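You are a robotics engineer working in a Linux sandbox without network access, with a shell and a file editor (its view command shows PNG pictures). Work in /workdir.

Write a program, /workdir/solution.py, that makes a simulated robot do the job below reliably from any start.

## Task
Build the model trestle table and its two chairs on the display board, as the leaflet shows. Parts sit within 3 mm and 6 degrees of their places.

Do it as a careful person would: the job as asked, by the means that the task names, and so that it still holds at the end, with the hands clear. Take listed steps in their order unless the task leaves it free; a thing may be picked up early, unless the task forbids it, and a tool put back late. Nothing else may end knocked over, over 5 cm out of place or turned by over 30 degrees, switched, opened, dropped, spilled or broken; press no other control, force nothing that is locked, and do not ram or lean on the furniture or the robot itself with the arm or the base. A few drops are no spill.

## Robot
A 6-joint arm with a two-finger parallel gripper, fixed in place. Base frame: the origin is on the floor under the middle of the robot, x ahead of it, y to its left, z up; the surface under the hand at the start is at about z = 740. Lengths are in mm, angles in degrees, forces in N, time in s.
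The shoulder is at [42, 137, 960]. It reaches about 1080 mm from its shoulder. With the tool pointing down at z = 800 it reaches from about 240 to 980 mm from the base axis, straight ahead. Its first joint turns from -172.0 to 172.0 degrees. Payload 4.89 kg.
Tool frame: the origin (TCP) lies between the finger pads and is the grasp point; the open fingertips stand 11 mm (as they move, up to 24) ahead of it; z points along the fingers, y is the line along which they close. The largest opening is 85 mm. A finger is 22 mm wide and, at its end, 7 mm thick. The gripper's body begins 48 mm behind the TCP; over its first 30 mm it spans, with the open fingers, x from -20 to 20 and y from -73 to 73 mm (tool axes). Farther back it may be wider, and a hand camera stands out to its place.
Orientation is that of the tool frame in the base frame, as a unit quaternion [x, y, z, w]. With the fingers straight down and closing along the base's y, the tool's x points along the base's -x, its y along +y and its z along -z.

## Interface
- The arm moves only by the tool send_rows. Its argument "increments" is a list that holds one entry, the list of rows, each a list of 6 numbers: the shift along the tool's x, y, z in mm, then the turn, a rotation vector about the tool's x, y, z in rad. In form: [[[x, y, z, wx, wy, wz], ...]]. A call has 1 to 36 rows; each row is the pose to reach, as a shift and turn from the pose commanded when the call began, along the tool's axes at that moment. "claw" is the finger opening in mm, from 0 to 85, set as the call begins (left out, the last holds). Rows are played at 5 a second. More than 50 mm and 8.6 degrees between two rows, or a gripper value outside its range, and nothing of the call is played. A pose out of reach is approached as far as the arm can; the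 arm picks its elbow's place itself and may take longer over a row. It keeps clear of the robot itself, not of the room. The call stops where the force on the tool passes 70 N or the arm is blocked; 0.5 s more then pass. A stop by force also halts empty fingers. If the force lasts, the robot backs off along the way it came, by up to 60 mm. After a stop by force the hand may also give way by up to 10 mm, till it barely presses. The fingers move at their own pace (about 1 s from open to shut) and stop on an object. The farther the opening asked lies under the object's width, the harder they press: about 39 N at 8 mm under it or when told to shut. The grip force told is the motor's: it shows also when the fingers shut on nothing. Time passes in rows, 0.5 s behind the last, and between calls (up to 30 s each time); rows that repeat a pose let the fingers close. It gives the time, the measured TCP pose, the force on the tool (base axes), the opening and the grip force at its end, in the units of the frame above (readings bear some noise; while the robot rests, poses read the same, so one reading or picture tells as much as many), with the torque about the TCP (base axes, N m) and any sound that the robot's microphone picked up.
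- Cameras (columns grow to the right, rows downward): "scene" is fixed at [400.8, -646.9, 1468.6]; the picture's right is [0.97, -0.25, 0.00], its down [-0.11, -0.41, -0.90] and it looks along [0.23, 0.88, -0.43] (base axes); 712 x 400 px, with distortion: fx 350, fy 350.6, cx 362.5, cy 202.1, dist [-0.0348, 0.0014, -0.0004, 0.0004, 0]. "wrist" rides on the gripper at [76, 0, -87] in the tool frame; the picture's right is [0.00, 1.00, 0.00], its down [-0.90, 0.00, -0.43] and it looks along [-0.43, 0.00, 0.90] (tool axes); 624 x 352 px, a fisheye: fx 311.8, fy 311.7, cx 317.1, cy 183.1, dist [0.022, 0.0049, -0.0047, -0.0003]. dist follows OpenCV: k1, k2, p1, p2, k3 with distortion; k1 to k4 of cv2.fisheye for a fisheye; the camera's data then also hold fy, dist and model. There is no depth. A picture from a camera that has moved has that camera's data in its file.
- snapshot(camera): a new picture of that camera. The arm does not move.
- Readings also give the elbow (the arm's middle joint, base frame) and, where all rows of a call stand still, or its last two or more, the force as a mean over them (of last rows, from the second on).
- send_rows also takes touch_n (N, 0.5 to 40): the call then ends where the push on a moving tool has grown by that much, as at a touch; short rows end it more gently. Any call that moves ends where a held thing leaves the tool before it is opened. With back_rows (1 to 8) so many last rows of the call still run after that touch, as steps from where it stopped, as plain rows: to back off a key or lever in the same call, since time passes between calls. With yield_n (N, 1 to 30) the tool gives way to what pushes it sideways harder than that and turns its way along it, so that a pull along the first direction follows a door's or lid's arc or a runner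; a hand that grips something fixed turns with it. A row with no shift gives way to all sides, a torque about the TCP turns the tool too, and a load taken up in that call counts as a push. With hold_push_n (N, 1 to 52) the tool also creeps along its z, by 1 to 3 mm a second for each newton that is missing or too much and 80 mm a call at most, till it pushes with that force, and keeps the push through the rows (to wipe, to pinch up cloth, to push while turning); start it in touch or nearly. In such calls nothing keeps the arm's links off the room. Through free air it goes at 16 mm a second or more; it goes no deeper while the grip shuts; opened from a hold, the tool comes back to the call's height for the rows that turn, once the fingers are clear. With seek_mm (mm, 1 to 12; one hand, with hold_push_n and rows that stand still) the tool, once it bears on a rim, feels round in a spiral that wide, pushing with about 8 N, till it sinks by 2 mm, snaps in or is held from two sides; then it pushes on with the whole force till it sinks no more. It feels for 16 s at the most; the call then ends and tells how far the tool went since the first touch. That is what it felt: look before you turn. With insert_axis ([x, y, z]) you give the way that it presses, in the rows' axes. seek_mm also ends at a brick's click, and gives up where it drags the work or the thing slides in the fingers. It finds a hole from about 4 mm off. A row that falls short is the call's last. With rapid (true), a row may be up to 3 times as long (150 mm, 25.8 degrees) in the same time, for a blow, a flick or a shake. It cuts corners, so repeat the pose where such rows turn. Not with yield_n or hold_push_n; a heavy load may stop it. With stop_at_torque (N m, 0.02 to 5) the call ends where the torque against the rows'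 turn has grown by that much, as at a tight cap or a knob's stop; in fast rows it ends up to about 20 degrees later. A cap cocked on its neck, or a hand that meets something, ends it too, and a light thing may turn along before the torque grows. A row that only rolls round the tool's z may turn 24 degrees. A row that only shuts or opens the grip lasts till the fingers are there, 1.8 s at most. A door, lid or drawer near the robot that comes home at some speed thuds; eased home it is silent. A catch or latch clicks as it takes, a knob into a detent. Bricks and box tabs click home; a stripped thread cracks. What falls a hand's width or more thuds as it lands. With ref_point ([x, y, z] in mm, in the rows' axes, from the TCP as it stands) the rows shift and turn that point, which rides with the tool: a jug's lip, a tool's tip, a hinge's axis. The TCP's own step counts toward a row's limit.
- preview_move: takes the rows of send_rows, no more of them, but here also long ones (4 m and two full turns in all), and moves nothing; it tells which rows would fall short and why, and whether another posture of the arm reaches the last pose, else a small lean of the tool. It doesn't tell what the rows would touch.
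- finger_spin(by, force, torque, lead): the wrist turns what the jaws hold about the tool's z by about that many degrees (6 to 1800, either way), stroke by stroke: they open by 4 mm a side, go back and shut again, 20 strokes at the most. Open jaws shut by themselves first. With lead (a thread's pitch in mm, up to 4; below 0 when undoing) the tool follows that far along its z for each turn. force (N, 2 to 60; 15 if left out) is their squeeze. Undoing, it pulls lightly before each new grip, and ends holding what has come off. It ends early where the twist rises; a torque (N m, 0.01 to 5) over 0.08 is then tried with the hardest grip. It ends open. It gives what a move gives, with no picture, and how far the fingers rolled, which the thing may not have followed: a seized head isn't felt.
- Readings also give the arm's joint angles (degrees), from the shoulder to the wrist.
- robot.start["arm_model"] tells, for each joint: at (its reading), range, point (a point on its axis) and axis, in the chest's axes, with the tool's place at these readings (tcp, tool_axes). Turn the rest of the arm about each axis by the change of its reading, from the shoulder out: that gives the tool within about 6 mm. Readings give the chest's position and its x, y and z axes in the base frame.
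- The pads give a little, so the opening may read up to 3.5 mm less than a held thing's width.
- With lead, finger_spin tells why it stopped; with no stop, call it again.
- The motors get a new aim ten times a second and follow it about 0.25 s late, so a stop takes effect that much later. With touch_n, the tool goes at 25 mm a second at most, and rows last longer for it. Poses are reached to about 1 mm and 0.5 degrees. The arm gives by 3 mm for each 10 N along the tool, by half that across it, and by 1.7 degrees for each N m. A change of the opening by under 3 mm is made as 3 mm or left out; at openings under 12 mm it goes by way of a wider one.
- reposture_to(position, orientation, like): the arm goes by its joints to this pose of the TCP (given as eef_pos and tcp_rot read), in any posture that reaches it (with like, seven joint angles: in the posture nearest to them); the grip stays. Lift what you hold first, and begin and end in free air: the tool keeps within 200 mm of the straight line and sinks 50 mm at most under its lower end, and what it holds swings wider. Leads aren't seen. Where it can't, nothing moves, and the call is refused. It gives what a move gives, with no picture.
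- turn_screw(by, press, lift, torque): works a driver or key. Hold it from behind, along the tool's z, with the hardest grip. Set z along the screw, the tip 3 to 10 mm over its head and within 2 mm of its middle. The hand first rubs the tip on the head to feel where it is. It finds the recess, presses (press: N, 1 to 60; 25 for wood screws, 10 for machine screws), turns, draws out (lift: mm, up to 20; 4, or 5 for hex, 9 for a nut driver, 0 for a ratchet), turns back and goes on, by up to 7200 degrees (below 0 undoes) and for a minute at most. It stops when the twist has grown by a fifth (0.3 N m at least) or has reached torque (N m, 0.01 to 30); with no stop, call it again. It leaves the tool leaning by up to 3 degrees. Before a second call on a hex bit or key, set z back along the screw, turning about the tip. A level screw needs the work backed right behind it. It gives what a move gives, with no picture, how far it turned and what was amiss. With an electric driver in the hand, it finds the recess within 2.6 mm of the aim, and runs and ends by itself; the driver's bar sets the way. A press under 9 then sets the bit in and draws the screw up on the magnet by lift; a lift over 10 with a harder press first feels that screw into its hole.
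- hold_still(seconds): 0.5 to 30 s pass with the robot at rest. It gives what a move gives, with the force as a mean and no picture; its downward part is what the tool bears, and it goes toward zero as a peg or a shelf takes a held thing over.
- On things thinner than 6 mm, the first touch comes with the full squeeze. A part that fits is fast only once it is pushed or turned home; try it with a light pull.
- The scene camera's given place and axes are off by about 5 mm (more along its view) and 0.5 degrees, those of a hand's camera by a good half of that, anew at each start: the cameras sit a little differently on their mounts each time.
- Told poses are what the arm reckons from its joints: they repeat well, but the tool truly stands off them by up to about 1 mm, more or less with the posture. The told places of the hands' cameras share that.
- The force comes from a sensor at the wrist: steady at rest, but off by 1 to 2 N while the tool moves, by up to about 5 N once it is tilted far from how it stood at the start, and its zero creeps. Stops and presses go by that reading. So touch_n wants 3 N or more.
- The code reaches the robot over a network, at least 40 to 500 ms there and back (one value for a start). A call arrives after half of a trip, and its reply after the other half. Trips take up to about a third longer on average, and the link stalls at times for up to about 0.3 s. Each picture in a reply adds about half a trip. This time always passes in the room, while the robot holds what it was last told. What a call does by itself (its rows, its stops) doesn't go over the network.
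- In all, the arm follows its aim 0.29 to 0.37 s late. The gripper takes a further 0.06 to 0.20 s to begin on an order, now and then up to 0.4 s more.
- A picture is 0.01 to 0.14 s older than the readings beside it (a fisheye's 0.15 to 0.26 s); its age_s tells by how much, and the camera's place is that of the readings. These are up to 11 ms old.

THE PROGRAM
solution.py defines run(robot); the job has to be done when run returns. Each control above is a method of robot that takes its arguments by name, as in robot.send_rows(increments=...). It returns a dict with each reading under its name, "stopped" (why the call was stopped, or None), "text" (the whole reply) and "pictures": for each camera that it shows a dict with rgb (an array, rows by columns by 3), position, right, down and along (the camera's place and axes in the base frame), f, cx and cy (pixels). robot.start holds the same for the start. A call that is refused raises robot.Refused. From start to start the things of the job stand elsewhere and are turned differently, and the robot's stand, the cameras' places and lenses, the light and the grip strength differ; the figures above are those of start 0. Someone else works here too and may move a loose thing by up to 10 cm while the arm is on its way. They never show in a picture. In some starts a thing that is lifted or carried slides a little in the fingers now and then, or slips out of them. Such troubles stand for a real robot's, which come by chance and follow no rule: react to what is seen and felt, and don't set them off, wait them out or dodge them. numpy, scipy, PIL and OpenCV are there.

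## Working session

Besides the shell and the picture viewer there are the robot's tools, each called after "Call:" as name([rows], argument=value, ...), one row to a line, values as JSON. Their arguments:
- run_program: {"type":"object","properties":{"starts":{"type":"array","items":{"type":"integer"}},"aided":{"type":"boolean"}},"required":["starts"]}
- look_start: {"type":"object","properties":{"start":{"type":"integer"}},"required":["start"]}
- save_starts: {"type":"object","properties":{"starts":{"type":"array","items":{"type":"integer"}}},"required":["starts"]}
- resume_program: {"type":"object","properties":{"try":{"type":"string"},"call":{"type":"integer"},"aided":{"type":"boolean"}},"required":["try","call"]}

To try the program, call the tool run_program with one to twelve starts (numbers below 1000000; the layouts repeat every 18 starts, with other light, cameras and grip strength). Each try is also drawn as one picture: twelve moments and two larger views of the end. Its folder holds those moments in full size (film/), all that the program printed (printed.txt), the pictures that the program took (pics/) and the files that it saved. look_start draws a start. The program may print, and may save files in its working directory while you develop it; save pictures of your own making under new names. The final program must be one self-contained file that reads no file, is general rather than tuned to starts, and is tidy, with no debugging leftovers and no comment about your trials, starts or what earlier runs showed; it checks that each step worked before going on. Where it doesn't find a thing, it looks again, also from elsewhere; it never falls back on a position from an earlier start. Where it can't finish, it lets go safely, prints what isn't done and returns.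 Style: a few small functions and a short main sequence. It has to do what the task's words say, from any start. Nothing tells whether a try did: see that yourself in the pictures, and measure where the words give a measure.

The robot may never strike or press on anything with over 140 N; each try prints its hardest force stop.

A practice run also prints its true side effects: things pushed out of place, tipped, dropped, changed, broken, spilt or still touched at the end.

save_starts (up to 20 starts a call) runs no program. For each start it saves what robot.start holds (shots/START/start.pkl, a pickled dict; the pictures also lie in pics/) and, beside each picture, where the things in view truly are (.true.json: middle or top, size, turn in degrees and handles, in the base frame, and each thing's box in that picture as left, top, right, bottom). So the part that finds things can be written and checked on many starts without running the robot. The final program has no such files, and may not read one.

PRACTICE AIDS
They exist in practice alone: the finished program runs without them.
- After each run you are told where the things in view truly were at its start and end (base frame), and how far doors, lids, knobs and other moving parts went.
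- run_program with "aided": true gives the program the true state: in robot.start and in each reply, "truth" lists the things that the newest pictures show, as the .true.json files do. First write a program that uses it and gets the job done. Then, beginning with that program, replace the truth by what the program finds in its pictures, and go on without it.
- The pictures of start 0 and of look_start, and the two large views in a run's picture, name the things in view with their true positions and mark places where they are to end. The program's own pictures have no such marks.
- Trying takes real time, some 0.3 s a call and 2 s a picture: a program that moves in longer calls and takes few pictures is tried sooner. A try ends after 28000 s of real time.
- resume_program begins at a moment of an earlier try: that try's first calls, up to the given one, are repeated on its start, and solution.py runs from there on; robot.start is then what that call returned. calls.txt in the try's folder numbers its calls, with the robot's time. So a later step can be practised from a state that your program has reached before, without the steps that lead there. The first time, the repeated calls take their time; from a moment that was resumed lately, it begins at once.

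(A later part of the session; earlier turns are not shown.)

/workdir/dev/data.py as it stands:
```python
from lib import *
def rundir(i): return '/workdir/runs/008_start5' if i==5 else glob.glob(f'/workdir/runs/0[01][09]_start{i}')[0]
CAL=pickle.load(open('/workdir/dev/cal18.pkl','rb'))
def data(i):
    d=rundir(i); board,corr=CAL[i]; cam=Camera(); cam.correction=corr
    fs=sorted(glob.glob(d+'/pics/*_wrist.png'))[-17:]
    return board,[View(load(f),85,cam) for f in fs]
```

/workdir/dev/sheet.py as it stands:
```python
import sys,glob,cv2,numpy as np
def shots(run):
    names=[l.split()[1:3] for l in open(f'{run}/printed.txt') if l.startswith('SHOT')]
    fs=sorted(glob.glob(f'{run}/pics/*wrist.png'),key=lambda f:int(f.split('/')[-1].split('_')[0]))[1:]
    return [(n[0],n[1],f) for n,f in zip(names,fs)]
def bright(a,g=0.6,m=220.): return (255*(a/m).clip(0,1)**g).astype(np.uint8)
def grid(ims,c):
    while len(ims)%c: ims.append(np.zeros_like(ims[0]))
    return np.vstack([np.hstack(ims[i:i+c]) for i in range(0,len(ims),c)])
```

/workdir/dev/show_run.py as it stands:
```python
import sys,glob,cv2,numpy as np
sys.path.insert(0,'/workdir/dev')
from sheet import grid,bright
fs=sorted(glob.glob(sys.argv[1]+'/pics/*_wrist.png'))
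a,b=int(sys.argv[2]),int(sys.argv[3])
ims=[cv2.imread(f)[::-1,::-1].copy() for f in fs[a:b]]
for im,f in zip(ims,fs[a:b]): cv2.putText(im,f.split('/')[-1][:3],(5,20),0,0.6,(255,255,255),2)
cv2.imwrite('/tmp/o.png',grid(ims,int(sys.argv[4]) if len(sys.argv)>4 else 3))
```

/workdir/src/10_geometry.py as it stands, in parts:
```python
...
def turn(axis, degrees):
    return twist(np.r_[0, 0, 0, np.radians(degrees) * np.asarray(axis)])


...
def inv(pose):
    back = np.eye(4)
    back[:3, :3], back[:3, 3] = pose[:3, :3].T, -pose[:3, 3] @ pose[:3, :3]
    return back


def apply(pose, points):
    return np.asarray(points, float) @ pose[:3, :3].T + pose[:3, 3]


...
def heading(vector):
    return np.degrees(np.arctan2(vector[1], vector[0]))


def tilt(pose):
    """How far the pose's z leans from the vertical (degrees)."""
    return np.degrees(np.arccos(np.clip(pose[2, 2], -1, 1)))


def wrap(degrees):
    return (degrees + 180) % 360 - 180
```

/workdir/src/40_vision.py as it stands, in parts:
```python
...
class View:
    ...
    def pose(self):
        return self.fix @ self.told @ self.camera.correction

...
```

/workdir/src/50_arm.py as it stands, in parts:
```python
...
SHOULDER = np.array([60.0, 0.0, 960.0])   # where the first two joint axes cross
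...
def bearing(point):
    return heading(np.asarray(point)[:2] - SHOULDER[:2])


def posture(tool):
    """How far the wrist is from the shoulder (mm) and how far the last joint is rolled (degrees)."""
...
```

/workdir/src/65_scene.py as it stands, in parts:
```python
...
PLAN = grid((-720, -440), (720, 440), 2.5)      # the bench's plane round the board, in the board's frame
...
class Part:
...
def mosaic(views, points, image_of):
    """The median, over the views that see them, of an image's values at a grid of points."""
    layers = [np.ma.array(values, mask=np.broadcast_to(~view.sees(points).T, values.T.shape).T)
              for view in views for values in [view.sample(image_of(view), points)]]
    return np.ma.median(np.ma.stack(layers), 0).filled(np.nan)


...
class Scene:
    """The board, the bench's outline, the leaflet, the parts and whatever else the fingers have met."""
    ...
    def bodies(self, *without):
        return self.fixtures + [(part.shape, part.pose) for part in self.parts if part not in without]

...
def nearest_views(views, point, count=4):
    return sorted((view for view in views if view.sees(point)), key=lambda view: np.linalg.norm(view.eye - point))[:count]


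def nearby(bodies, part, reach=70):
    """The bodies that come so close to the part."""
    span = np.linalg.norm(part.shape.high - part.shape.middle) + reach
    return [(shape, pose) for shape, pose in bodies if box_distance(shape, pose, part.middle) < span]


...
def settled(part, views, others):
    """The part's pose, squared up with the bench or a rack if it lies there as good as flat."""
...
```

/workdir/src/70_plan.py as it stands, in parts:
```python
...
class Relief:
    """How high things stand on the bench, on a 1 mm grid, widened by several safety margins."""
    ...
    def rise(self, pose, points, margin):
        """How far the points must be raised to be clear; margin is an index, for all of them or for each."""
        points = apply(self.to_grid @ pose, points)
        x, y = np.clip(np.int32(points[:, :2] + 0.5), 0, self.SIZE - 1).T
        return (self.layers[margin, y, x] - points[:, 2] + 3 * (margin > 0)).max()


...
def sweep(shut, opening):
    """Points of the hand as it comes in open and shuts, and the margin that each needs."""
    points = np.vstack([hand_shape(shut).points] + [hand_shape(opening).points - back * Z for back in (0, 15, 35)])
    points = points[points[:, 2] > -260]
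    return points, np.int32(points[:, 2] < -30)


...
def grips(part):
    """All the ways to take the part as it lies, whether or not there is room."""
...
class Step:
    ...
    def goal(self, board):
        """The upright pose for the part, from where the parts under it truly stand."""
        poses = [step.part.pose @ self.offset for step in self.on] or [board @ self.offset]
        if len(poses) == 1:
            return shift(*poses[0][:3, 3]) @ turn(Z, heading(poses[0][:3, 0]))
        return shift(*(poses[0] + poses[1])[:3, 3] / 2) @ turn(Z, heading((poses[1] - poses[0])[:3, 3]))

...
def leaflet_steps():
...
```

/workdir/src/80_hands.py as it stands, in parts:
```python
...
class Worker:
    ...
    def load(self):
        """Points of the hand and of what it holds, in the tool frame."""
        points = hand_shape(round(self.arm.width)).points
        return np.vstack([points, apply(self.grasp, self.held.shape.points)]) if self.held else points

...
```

```bash
cd /workdir; grep -E "insert|press|verify|plan |settle" runs/013_start13/printed.txt | sed 's/  */ /g; s/stopped in row//' | cut -c1-130
```

```text
[78] settle 1.48 1.87 -1.38
[78] plan seat [ 0. 0. 28.61 0. 180.01 0. ] 35 49 2.04 0.0
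[88] insert (0, 0) err [ 0.4 0.04 -0.23 -0.02 0.12 0.07] [-0.1 -0.3 0.1] [0.03, -0.02, 0.0]  10: None
[89] press 0.25 [-0.4 -0.7 3.7] [-0.03, 0.0, -0.01] None
[93] verify [-0.42 0.79 0.66 -0.03 0.11 -0.23] 0.58
[97] settle 2.04 3.21 -1.9
[97] plan seat [ 0. 0. 28.61 0. 180.01 0. ] 35 49 1.92 0.0
[107] insert (0, 0) err [-0.09 0. 0.48 0.03 -0.16 -0.12] [-0.1 -0.6 3.8] [-0.03, 0.01, 0.01] None
[108] press -0.58 [-1. -1.1 8.3] [-0.08, 0.0, -0.01] None
[112] verify [ 0.98 0.79 -0.13 -0.26 -0.12 0.14] 0.56
[116] settle 2.42 2.42 0.26
[116] plan splat [ 0. 0. 47.03 127.29 -127.29 0. ] 51.8 65.8 1.34 0.0
[122] settle 2.69 2.46 1.4
[122] plan splat [ 0. 0. 47.03 127.29 -127.29 0. ] 51.8 65.8 1.34 0.0
[132] insert (0, 0) err [-0.15 -0.76 0.15 -0.03 0.33 0.04] [ 0. -0.4 3.6] [-0.03, 0.12, 0.02] None
[133] press -0.14 [-0.4 -1.1 7.5] [-0.04, 0.15, 0.05] None
[137] verify [ 0.37 -0.35 -0.15 -1.5 0.1 0.05] 0.56
[141] settle 1.18 1.42 2.86
[141] plan splat [ 0. 0. 47.03 127.29 -127.29 0. ] 51.8 65.8 1.36 0.0
[151] insert (0, 0) err [ 0.2 -0.5 0.36 -0.08 0.29 -0.04] [0. 0. 0.3] [-0.02, 0.03, 0.01]  13: None
[152] press -0.36 [-0.5 -0.6 3.8] [0.01, 0.05, 0.02] None
[156] verify [ 0.3 -0.43 -0.38 -1.15 -0.05 -0.11] 0.5
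[160] settle 2.41 2.36 1.57
[160] plan crest [ 0. 0. 20.46 127.29 127.29 0. ] 58.4 72.4 2.26 0.0
[170] insert (0, 0) err [-0.24 -0.88 -0.61 -0.15 0.1 -0.05] [ 0. -0.2 0.6] [0.03, -0.01, 0.02]  12: None
[171] press 0.52 [-0.3 -0.6 4.3] [0.06, -0.03, 0.03] None
[175] verify [-0.25 -0.01 0.47 0.31 -0.12 0.14] 0.62
[179] settle 3.92 2.57 1.62
[179] plan crest [ 0. 0. 20.46 127.29 127.29 0. ] 58.4 72.4 1.68 0.0
[189] insert (0, 0) err [-0.54 0.61 -0.38 0.25 -0.13 -0.34] [0.4 0. 0.2] [-0.01, 0.08, 0.02]  12: None
[190] press 0.29 [ 0. -0.1 3.8] [0.0, 0.07, 0.01] None
[194] verify [ 1.01 -0.38 0.39 0.16 0.14 0.35] 0.62
[198] settle 1.28 0.91 -0.47
[198] plan foot [ 0. 0. 26.38 0. 180.01 0. ] 17.4 31.4 1.11 0.0
[208] insert (0, 0) err [ 0.13 -0.32 -0.37 0. 0.11 -0.01] [ 0.5 -0.4 -0.2] [0.05, 0.04, 0.04]  13: None
[209] press 0.27 [-0.2 -1.1 3.9] [0.05, 0.01, 0.02] None
[213] verify [-0.31 -0.26 0.36 0.12 -0.09 0.02] 0.74
[217] settle 1.16 1.28 -0.88
[217] plan foot [ 0. 0. 26.38 0. 180.01 0. ] 17.4 31.4 1.21 0.0
[227] insert (0, 0) err [ 0.36 0.32 -0.39 0.09 -0.12 0.19] [0.3 0.1 0.8] [-0.01, 0.04, 0.01]  13: None
[228] press 0.29 [-0.1 -0.2 5.4] [-0.23, 0.23, 0.02] None
[232] verify [-0.35 0.15 0.56 -0. -0.01 -0.17] 0.79
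[236] settle 0.44 0.57 -0.12
[236] plan lower [ 0. 0. 41.17 0. 180.01 0. ] 13.7 27.7 0.86 0.0
[246] insert (0, 0) err [-0.21 0.1 -0.01 0.21 -0.01 -0.05] [-0.8 -0.5 4.4] [-0.11, 0.02, 0.03] None
[247] press -0.08 [-1.4 -0.3 9.2] [-0.25, 0.09, 0.02] None
[251] verify [ 0.17 0.33 0.04 -0.04 -0.14 0.15] 0.74
[255] settle 0.48 1.09 -0.48
[255] plan lower [ 0. 0. 39.17 0. 180.01 0. ] 13.7 27.7 0.87 0.0
[265] insert (0, 0) err [-0.31 -0.25 0.02 0.26 0.24 0.12] [0. 0.7 4.7] [-0.22, 0.11, 0.01] None
[266] press -0.02 [-1.5 -0.7 8.9] [-0.2, 0.15, 0.02] None
[270] verify [ 0.18 -0.23 0. -0.12 -0.01 -0.14] 0.69
[274] settle 2.71 10.73 11.38
[274] plan stretcher [ 0. 0. 22.77 180.01 -0. 0. ] 17.8 31.8 1.93 0.0
[284] insert (0, 0) err [-0.38 1.03 0.35 -0.19 0.21 0.11] [ 0.1 0.6 -0.6] [-0.11, -0.03, 0.01]  22: None
[285] press -0.35 [-0.8 -0.7 3.6] [-0.04, 0.03, 0.01] None
[289] verify [-0.51 -1.1 -0.22 -0.24 -0.02 -0.06] 0.81
[293] settle 1.14 2.74 -0.81
[293] plan upper [ 0. 0. 27.47 180.01 -0. 0. ] 13.7 27.7 1.15 0.0
[303] insert (0, 0) err [ 0.44 0.48 -0.65 0.25 -0.25 0.35] [0.3 0. 1.2] [0.01, -0.02, 0.01]  16: None
[304] press 0.55 [ 0. -0.7 4.8] [0.02, 0.06, 0.02] None
[308] verify [-0.14 -0.4 0.77 -0.08 -0.01 -0.29] 0.73
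[312] settle 0.98 2.94 -0.55
[312] plan upper [ 0. 0. 27.47 180.01 -0. 0. ] 13.7 27.7 1.21 0.0
[322] insert (0, 0) err [-0.48 -0.23 -0.15 -0.14 -0.27 0.28] [ 0.1 -0.8 4.5] [0.01, 0.07, 0.01] None
[323] press 0.05 [-1.4 -1.5 8.8] [-0.01, 0.03, 0.02] None
[327] verify [-0.27 0.26 0.47 0.04 0.1 -0.53] 0.76
[331] settle 1.05 5.03 11.24
[331] plan bearer [ 0. 0. 23.02 0. 180.01 0. ] 15.9 29.9 1.65 0.0
[341] insert (0, 0) err [ 0.47 0.68 0.56 0.47 -0.15 0.29] [-0.5 -0.3 3.8] [-0.02, 0.0, 0.01] None
[342] press -0.66 [-0.6 -0.8 8.5] [-0.08, 0.13, 0.0] None
[346] verify [-0.04 -0.01 -0.43 -0.46 0.04 -0.16] 0.74
[350] settle 1.17 5.85 11.02
[350] plan bearer [ 0. 0. 23.02 0. 180.01 0. ] 15.9 29.9 1.67 0.0
[360] insert (0, 0) err [ 0.14 -0.3 0.03 0.24 0.15 0.08] [-0.4 0. 0. ] [0.02, -0.05, 0.04]  12: None
[361] press -0.03 [-0.6 -0.5 4.1] [0.0, 0.03, 0.03] None
[365] verify [ 0.36 -0.53 -0.51 -0.1 -0.12 -0.01] 0.79
[369] settle 1.4 1.0 12.25
[369] plan plank [ 0. 0. 20.35 180.01 -0. 0. ] 43.7 57.7 1.94 0.0
[379] insert (0, 0) err [-0.02 0.7 -5.29 0.23 -0.83 0.17] [0. 0. 0.2] [0.02, -0.01, 0.01]  10: None
[382] insert (0, 0) err [-0.4 0.57 -1.31 0.12 0.4 0.08] [ 0.2 -0.2 -0.4] [0.04, -0.05, 0.0]  13: None
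[383] press 1.2 [ 0.1 -0.9 2. ] [0.11, -0.02, -0.01] None
[387] verify [-0.22 -0.37 1.87 0.08 -0.34 -0.05] 0.79
[391] settle 1.36 0.83 11.61
```

View /workdir/runs/013_start13/film.png

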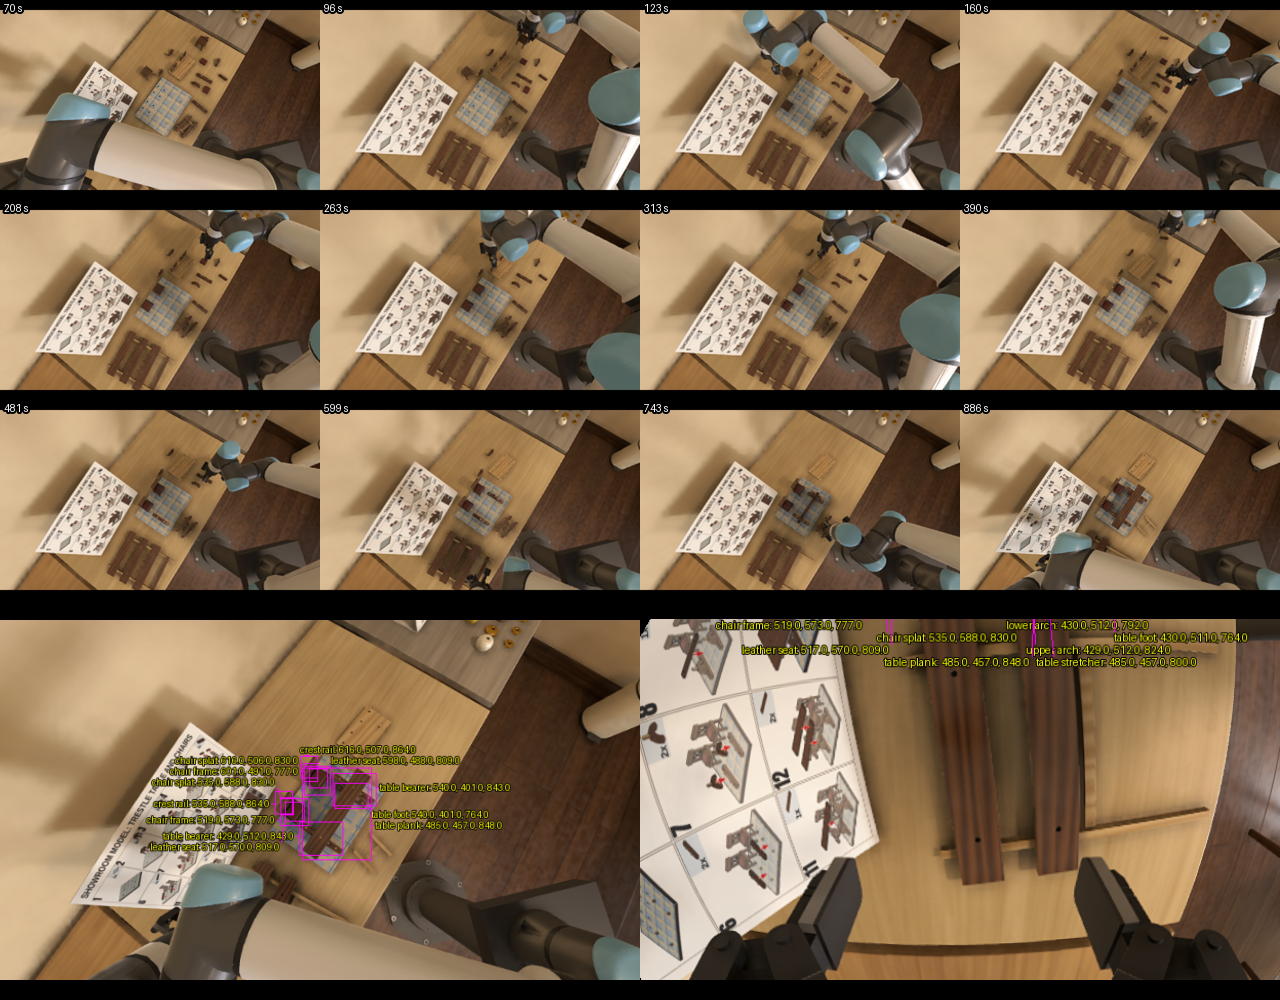

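```bash
cd /workdir && grep -E "pregrasp|down|grip" runs/013_start13/printed.txt | sed 's/  */ /g' | cut -c1-90 | grep -E "pregrasp" | head -20;  grep -E "held|under" runs/013_start13/printed.txt | sed 's/  */ /g' | awk '{print $2,$3,$NF}' | sed 's/\[[-0-9.]*//' | tr '\n' ';' ; python dev/show_run.py runs/013_start13 -7 -1 3
```

```text
[80] pregrasp [ 0.58 0.5 -0.24 0. 0.01 0.25] 0.68
[99] pregrasp [ 0.51 0.21 -0.28 -0. 0.02 -0.42] 0.66
[118] pregrasp [ 0.58 0.24 0.17 0.01 -0.03 -0.48] 0.29
[124] pregrasp [ 0.14 0.27 0.13 -0.03 -0.04 -0.46] 0.41
[143] pregrasp [ 0.15 0.06 0.12 -0.07 0.01 -0.49] 0.4
[162] pregrasp [-0.14 -0.33 0.01 0.03 0.01 -0.1 ] 0.79
[181] pregrasp [-0.12 -0.47 0. 0.02 0. -0.19] 0.71
[200] pregrasp [ 0.18 -0.1 0.01 0. -0.01 -0.14] 0.64
[219] pregrasp [ 0.17 -0.08 0.01 -0.01 -0.03 -0.1 ] 0.72
[238] pregrasp [-0.51 0.09 0.01 -0.01 0.02 0.47] 0.64
[257] pregrasp [ 0.29 0.29 -0.04 -0.05 -0. 0.45] 0.77
[276] pregrasp [-0.98 -0.36 0.09 0. 0.05 -0.02] 0.7
[295] pregrasp [-0.39 -0.38 -0.03 -0.01 -0.01 -0.18] 0.68
[314] pregrasp [-0.09 -0.49 -0.04 -0. -0.02 0.17] 0.67
[333] pregrasp [ 0.16 0.48 -0.02 -0. -0.03 0.04] 0.67
[352] pregrasp [ 0.22 0.47 -0.01 -0.01 -0.03 -0.08] 0.69
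[371] pregrasp [ 0.02 -0.77 0.15 -0. 0.02 0.08] 0.62
held  0.68;under frame 0.6;held  0.73;under frame 0.59;held  0.7;under frame 0.58;held  0.68;under frame 0.59;held  0.47;under frame 0.63;held  0.5;under frame 0.66;held  0.54;under frame 0.61;held  0.54;under frame 0.66;held  0.7;under splat 0.45;held  0.75;under splat 0.5;held  0.75;under splat 0.52;held  0.7;under splat 0.52;held  0.73;held  0.74;held  0.8;held  0.77;held  0.67;under foot 0.67;held  0.63;under foot 0.66;held  0.56;under foot 0.73;held  0.59;under foot 0.71;held  0.76;under lower 0.53;under lower 0.0;held  0.76;under lower 0.56;under lower 0.14;held  0.56;under lower 0.66;held  0.52;under lower 0.56;held  0.67;under lower 0.57;held  0.73;under lower 0.46;held  0.62;under upper 0.0;held  0.63;under upper 0.0;held  0.68;under upper 0.0;held  0.7;under upper 0.0;held  0.64;under bearer 0.78;under bearer 0.18;held  0.68;under bearer 0.78;under bearer 0.23;held  0.7;under bearer 0.78;under bearer 0.3;
```

View /tmp/o.png

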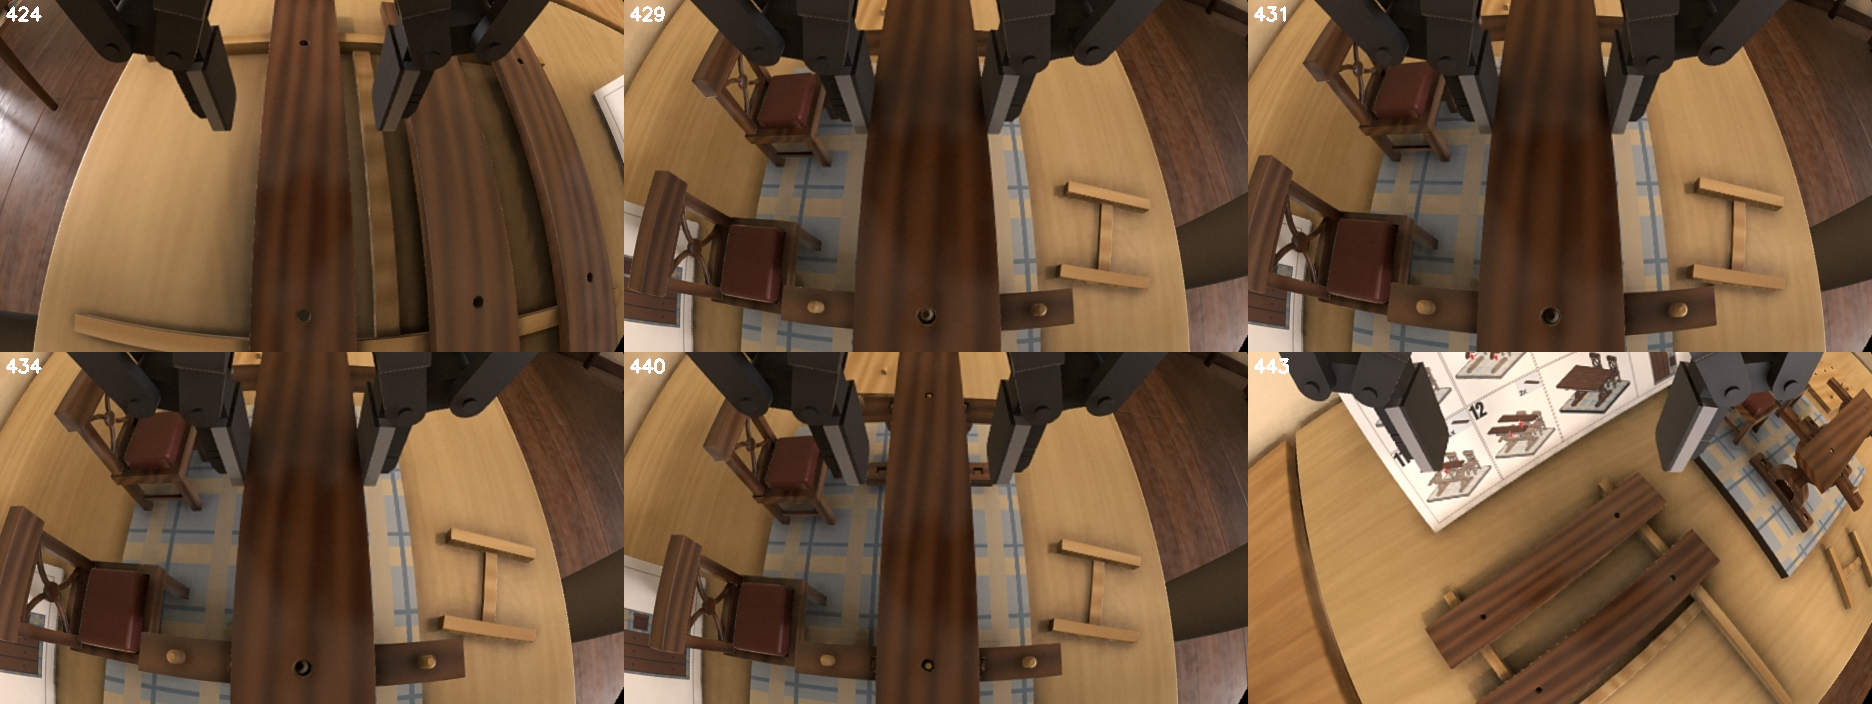

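```bash
cd /workdir && cat > dev/t12.py <<'EOF'
from data import *
def scene_at(i,upto):
    board,views=data(i); sc=Scene(board,views[7:])
    sc.parts=[Part(*p) for p in pickle.load(open(f'/workdir/dev/parts/parts{i}.pkl','rb'))]
    for p in sc.parts:
        p.pose=settled(p,nearest_views(views[7:],p.middle),nearby(sc.bodies(p),p))
    return sc,views
if __name__=='__main__':
  import lib; lib.dbg=lambda *a:0
  for i,kind,n in ((2,'upper',13),(9,'crest',7),(17,'seat',0),(9,'seat',0),(4,'plank',0)):
    sc,views=scene_at(i,0)
    p=max((p for p in sc.parts if p.kind==kind),key=lambda p:np.linalg.norm((p.middle-SHOULDER)[:2]))
    print(i,kind,apply(inv(sc.board),p.middle).round(),'yaw-bearing',round(wrap(heading(p.pose[:3,0])-bearing(p.middle))),'leaflet',apply(inv(sc.board)@sc.fixtures[1][1],[[-215,0,0],[215,0,0]]).round()[:,:2].tolist(), 'board r',np.linalg.norm((sc.board[:3,3]-SHOULDER)[:2]).round())
    for built in (0,1):
        if built:
            for st in leaflet_steps()[:n]:
                q=[q for q in sc.parts if q.kind==st.kind and not q.built and q is not p][0]; q.pose=st.goal(sc.board); q.built=True; st.part=q
        R=Relief(sc,sc.bodies(p)); rows=[]
        for pl in grips(p):
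            tool=p.pose@pl.grip; s,r=posture(tool)
            if s<825:
                pts,m=sweep(round(pl.width),round(pl.width+8)); rows.append((R.rise(tool,pts,m),s,r,tilt(tool@turn(X,180)),pl.width))
        rows=np.array(rows).reshape(-1,5); ok=rows[rows[:,0]<-1.2]
        print('  built',built,len(rows),len(ok),'best clear',ok[np.argsort(ok[:,1]+np.maximum(abs(ok[:,2])-140,0))][:2].round().tolist(),'least rise',rows[np.argsort(rows[:,0])][:1].round().tolist())
EOF
cd dev && python t12.py
```

```text
2 upper [229. 165.  19.] yaw-bearing 63 leaflet [[-426.0, 228.0], [4.0, 215.0]] board r 754.0
  built 0 450 126 best clear [[-2.0, 742.0, 19.0, 25.0, 59.0], [-8.0, 743.0, 19.0, 25.0, 59.0]] least rise [[-25.0, 814.0, -161.0, 5.0, 59.0]]
  built 1 450 244 best clear [[-4.0, 700.0, 17.0, 45.0, 59.0], [-3.0, 701.0, 17.0, 45.0, 59.0]] least rise [[-25.0, 814.0, -161.0, 5.0, 59.0]]
9 crest [ 61. 144.   8.] yaw-bearing 73 leaflet [[-438.0, 215.0], [-12.0, 165.0]] board r 756.0
  built 0 582 174 best clear [[-4.0, 665.0, 8.0, 35.0, 58.0], [-2.0, 666.0, 8.0, 35.0, 58.0]] least rise [[-13.0, 793.0, -82.0, 0.0, 10.0]]
  built 1 582 0 best clear [] least rise [[8.0, 815.0, -172.0, 5.0, 58.0]]
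17 seat [341. 256.   6.] yaw-bearing -41 leaflet [[-385.0, 205.0], [45.0, 180.0]] board r 759.0
  built 0 32 11 best clear [[-2.0, 823.0, 128.0, 60.0, 43.0], [-2.0, 823.0, 126.0, 55.0, 43.0]] least rise [[-4.0, 820.0, -150.0, 50.0, 35.0]]
  built 1 32 11 best clear [[-2.0, 823.0, 128.0, 60.0, 43.0], [-2.0, 823.0, 126.0, 55.0, 43.0]] least rise [[-4.0, 820.0, -150.0, 50.0, 35.0]]
9 seat [213. 248.   7.] yaw-bearing -17 leaflet [[-438.0, 215.0], [-12.0, 165.0]] board r 756.0
  built 0 214 38 best clear [[-2.0, 765.0, 9.0, 45.0, 35.0], [-5.0, 772.0, 9.0, 40.0, 35.0]] least rise [[-6.0, 755.0, -172.0, 50.0, 35.0]]
  built 1 214 38 best clear [[-2.0, 765.0, 9.0, 45.0, 35.0], [-5.0, 772.0, 9.0, 40.0, 35.0]] least rise [[-6.0, 755.0, -172.0, 50.0, 35.0]]
4 plank [-315.   68.   16.] yaw-bearing -130 leaflet [[-469.0, 178.0], [-39.0, 178.0]] board r 781.0
  built 0 912 618 best clear [[-9.0, 741.0, 114.0, 55.0, 44.0], [-8.0, 742.0, 114.0, 55.0, 44.0]] least rise [[-16.0, 815.0, -65.0, 10.0, 44.0]]
  built 1 912 618 best clear [[-9.0, 741.0, 114.0, 55.0, 44.0], [-8.0, 742.0, 114.0, 55.0, 44.0]] least rise [[-16.0, 815.0, -65.0, 10.0, 44.0]]
```

```bash
cd /workdir/dev && cat > t13.py <<'EOF'
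from data import *
def rough(view):
    logs=np.log(cv2.GaussianBlur(view.grey,(0,0),1.0)+8)
    return cv2.morphologyEx(logs,cv2.MORPH_GRADIENT,np.ones((5,5)))
ims=[]
for i in map(int,sys.argv[1:]):
    board,views=data(i); views=views[7:]; sc=Scene(board,views)
    P=apply(board,PLAN)
    r=mosaic(views,P,lambda v:cv2.dilate(rough(v),np.ones((7,7))))
    rgb=np.nan_to_num(mosaic(views,P,lambda v:v.rgb))
    on=((PLAN[...,:2]>sc.low)&(PLAN[...,:2]<sc.high)).all(2)
    base=np.nanpercentile(r[on],25); print(i,round(base,3),np.nanpercentile(r[on],[10,40,50,60]))
    im=rgb[...,::-1].astype(np.uint8).copy()
    bad=~(r<base+0.08)
    im[bad]=(im[bad]*0.6+np.array([100,0,0])).astype(np.uint8)
    ims.append(im[::-1][60:300,40:540])
cv2.imwrite('/tmp/o.png',tile(ims,3))
EOF
python t13.py 0 2 4 5 9 12 14 16 17
```

```text
0 0.054 [0.04 0.1  0.17 0.24]
2 0.051 [0.04 0.1  0.18 0.26]
4 0.061 [0.04 0.12 0.2  0.27]
5 0.053 [0.04 0.11 0.18 0.25]
9 0.064 [0.05 0.11 0.19 0.26]
12 0.048 [0.03 0.1  0.18 0.25]
14 0.056 [0.04 0.11 0.19 0.26]
16 0.061 [0.05 0.11 0.19 0.27]
17 0.065 [0.05 0.12 0.19 0.26]
```

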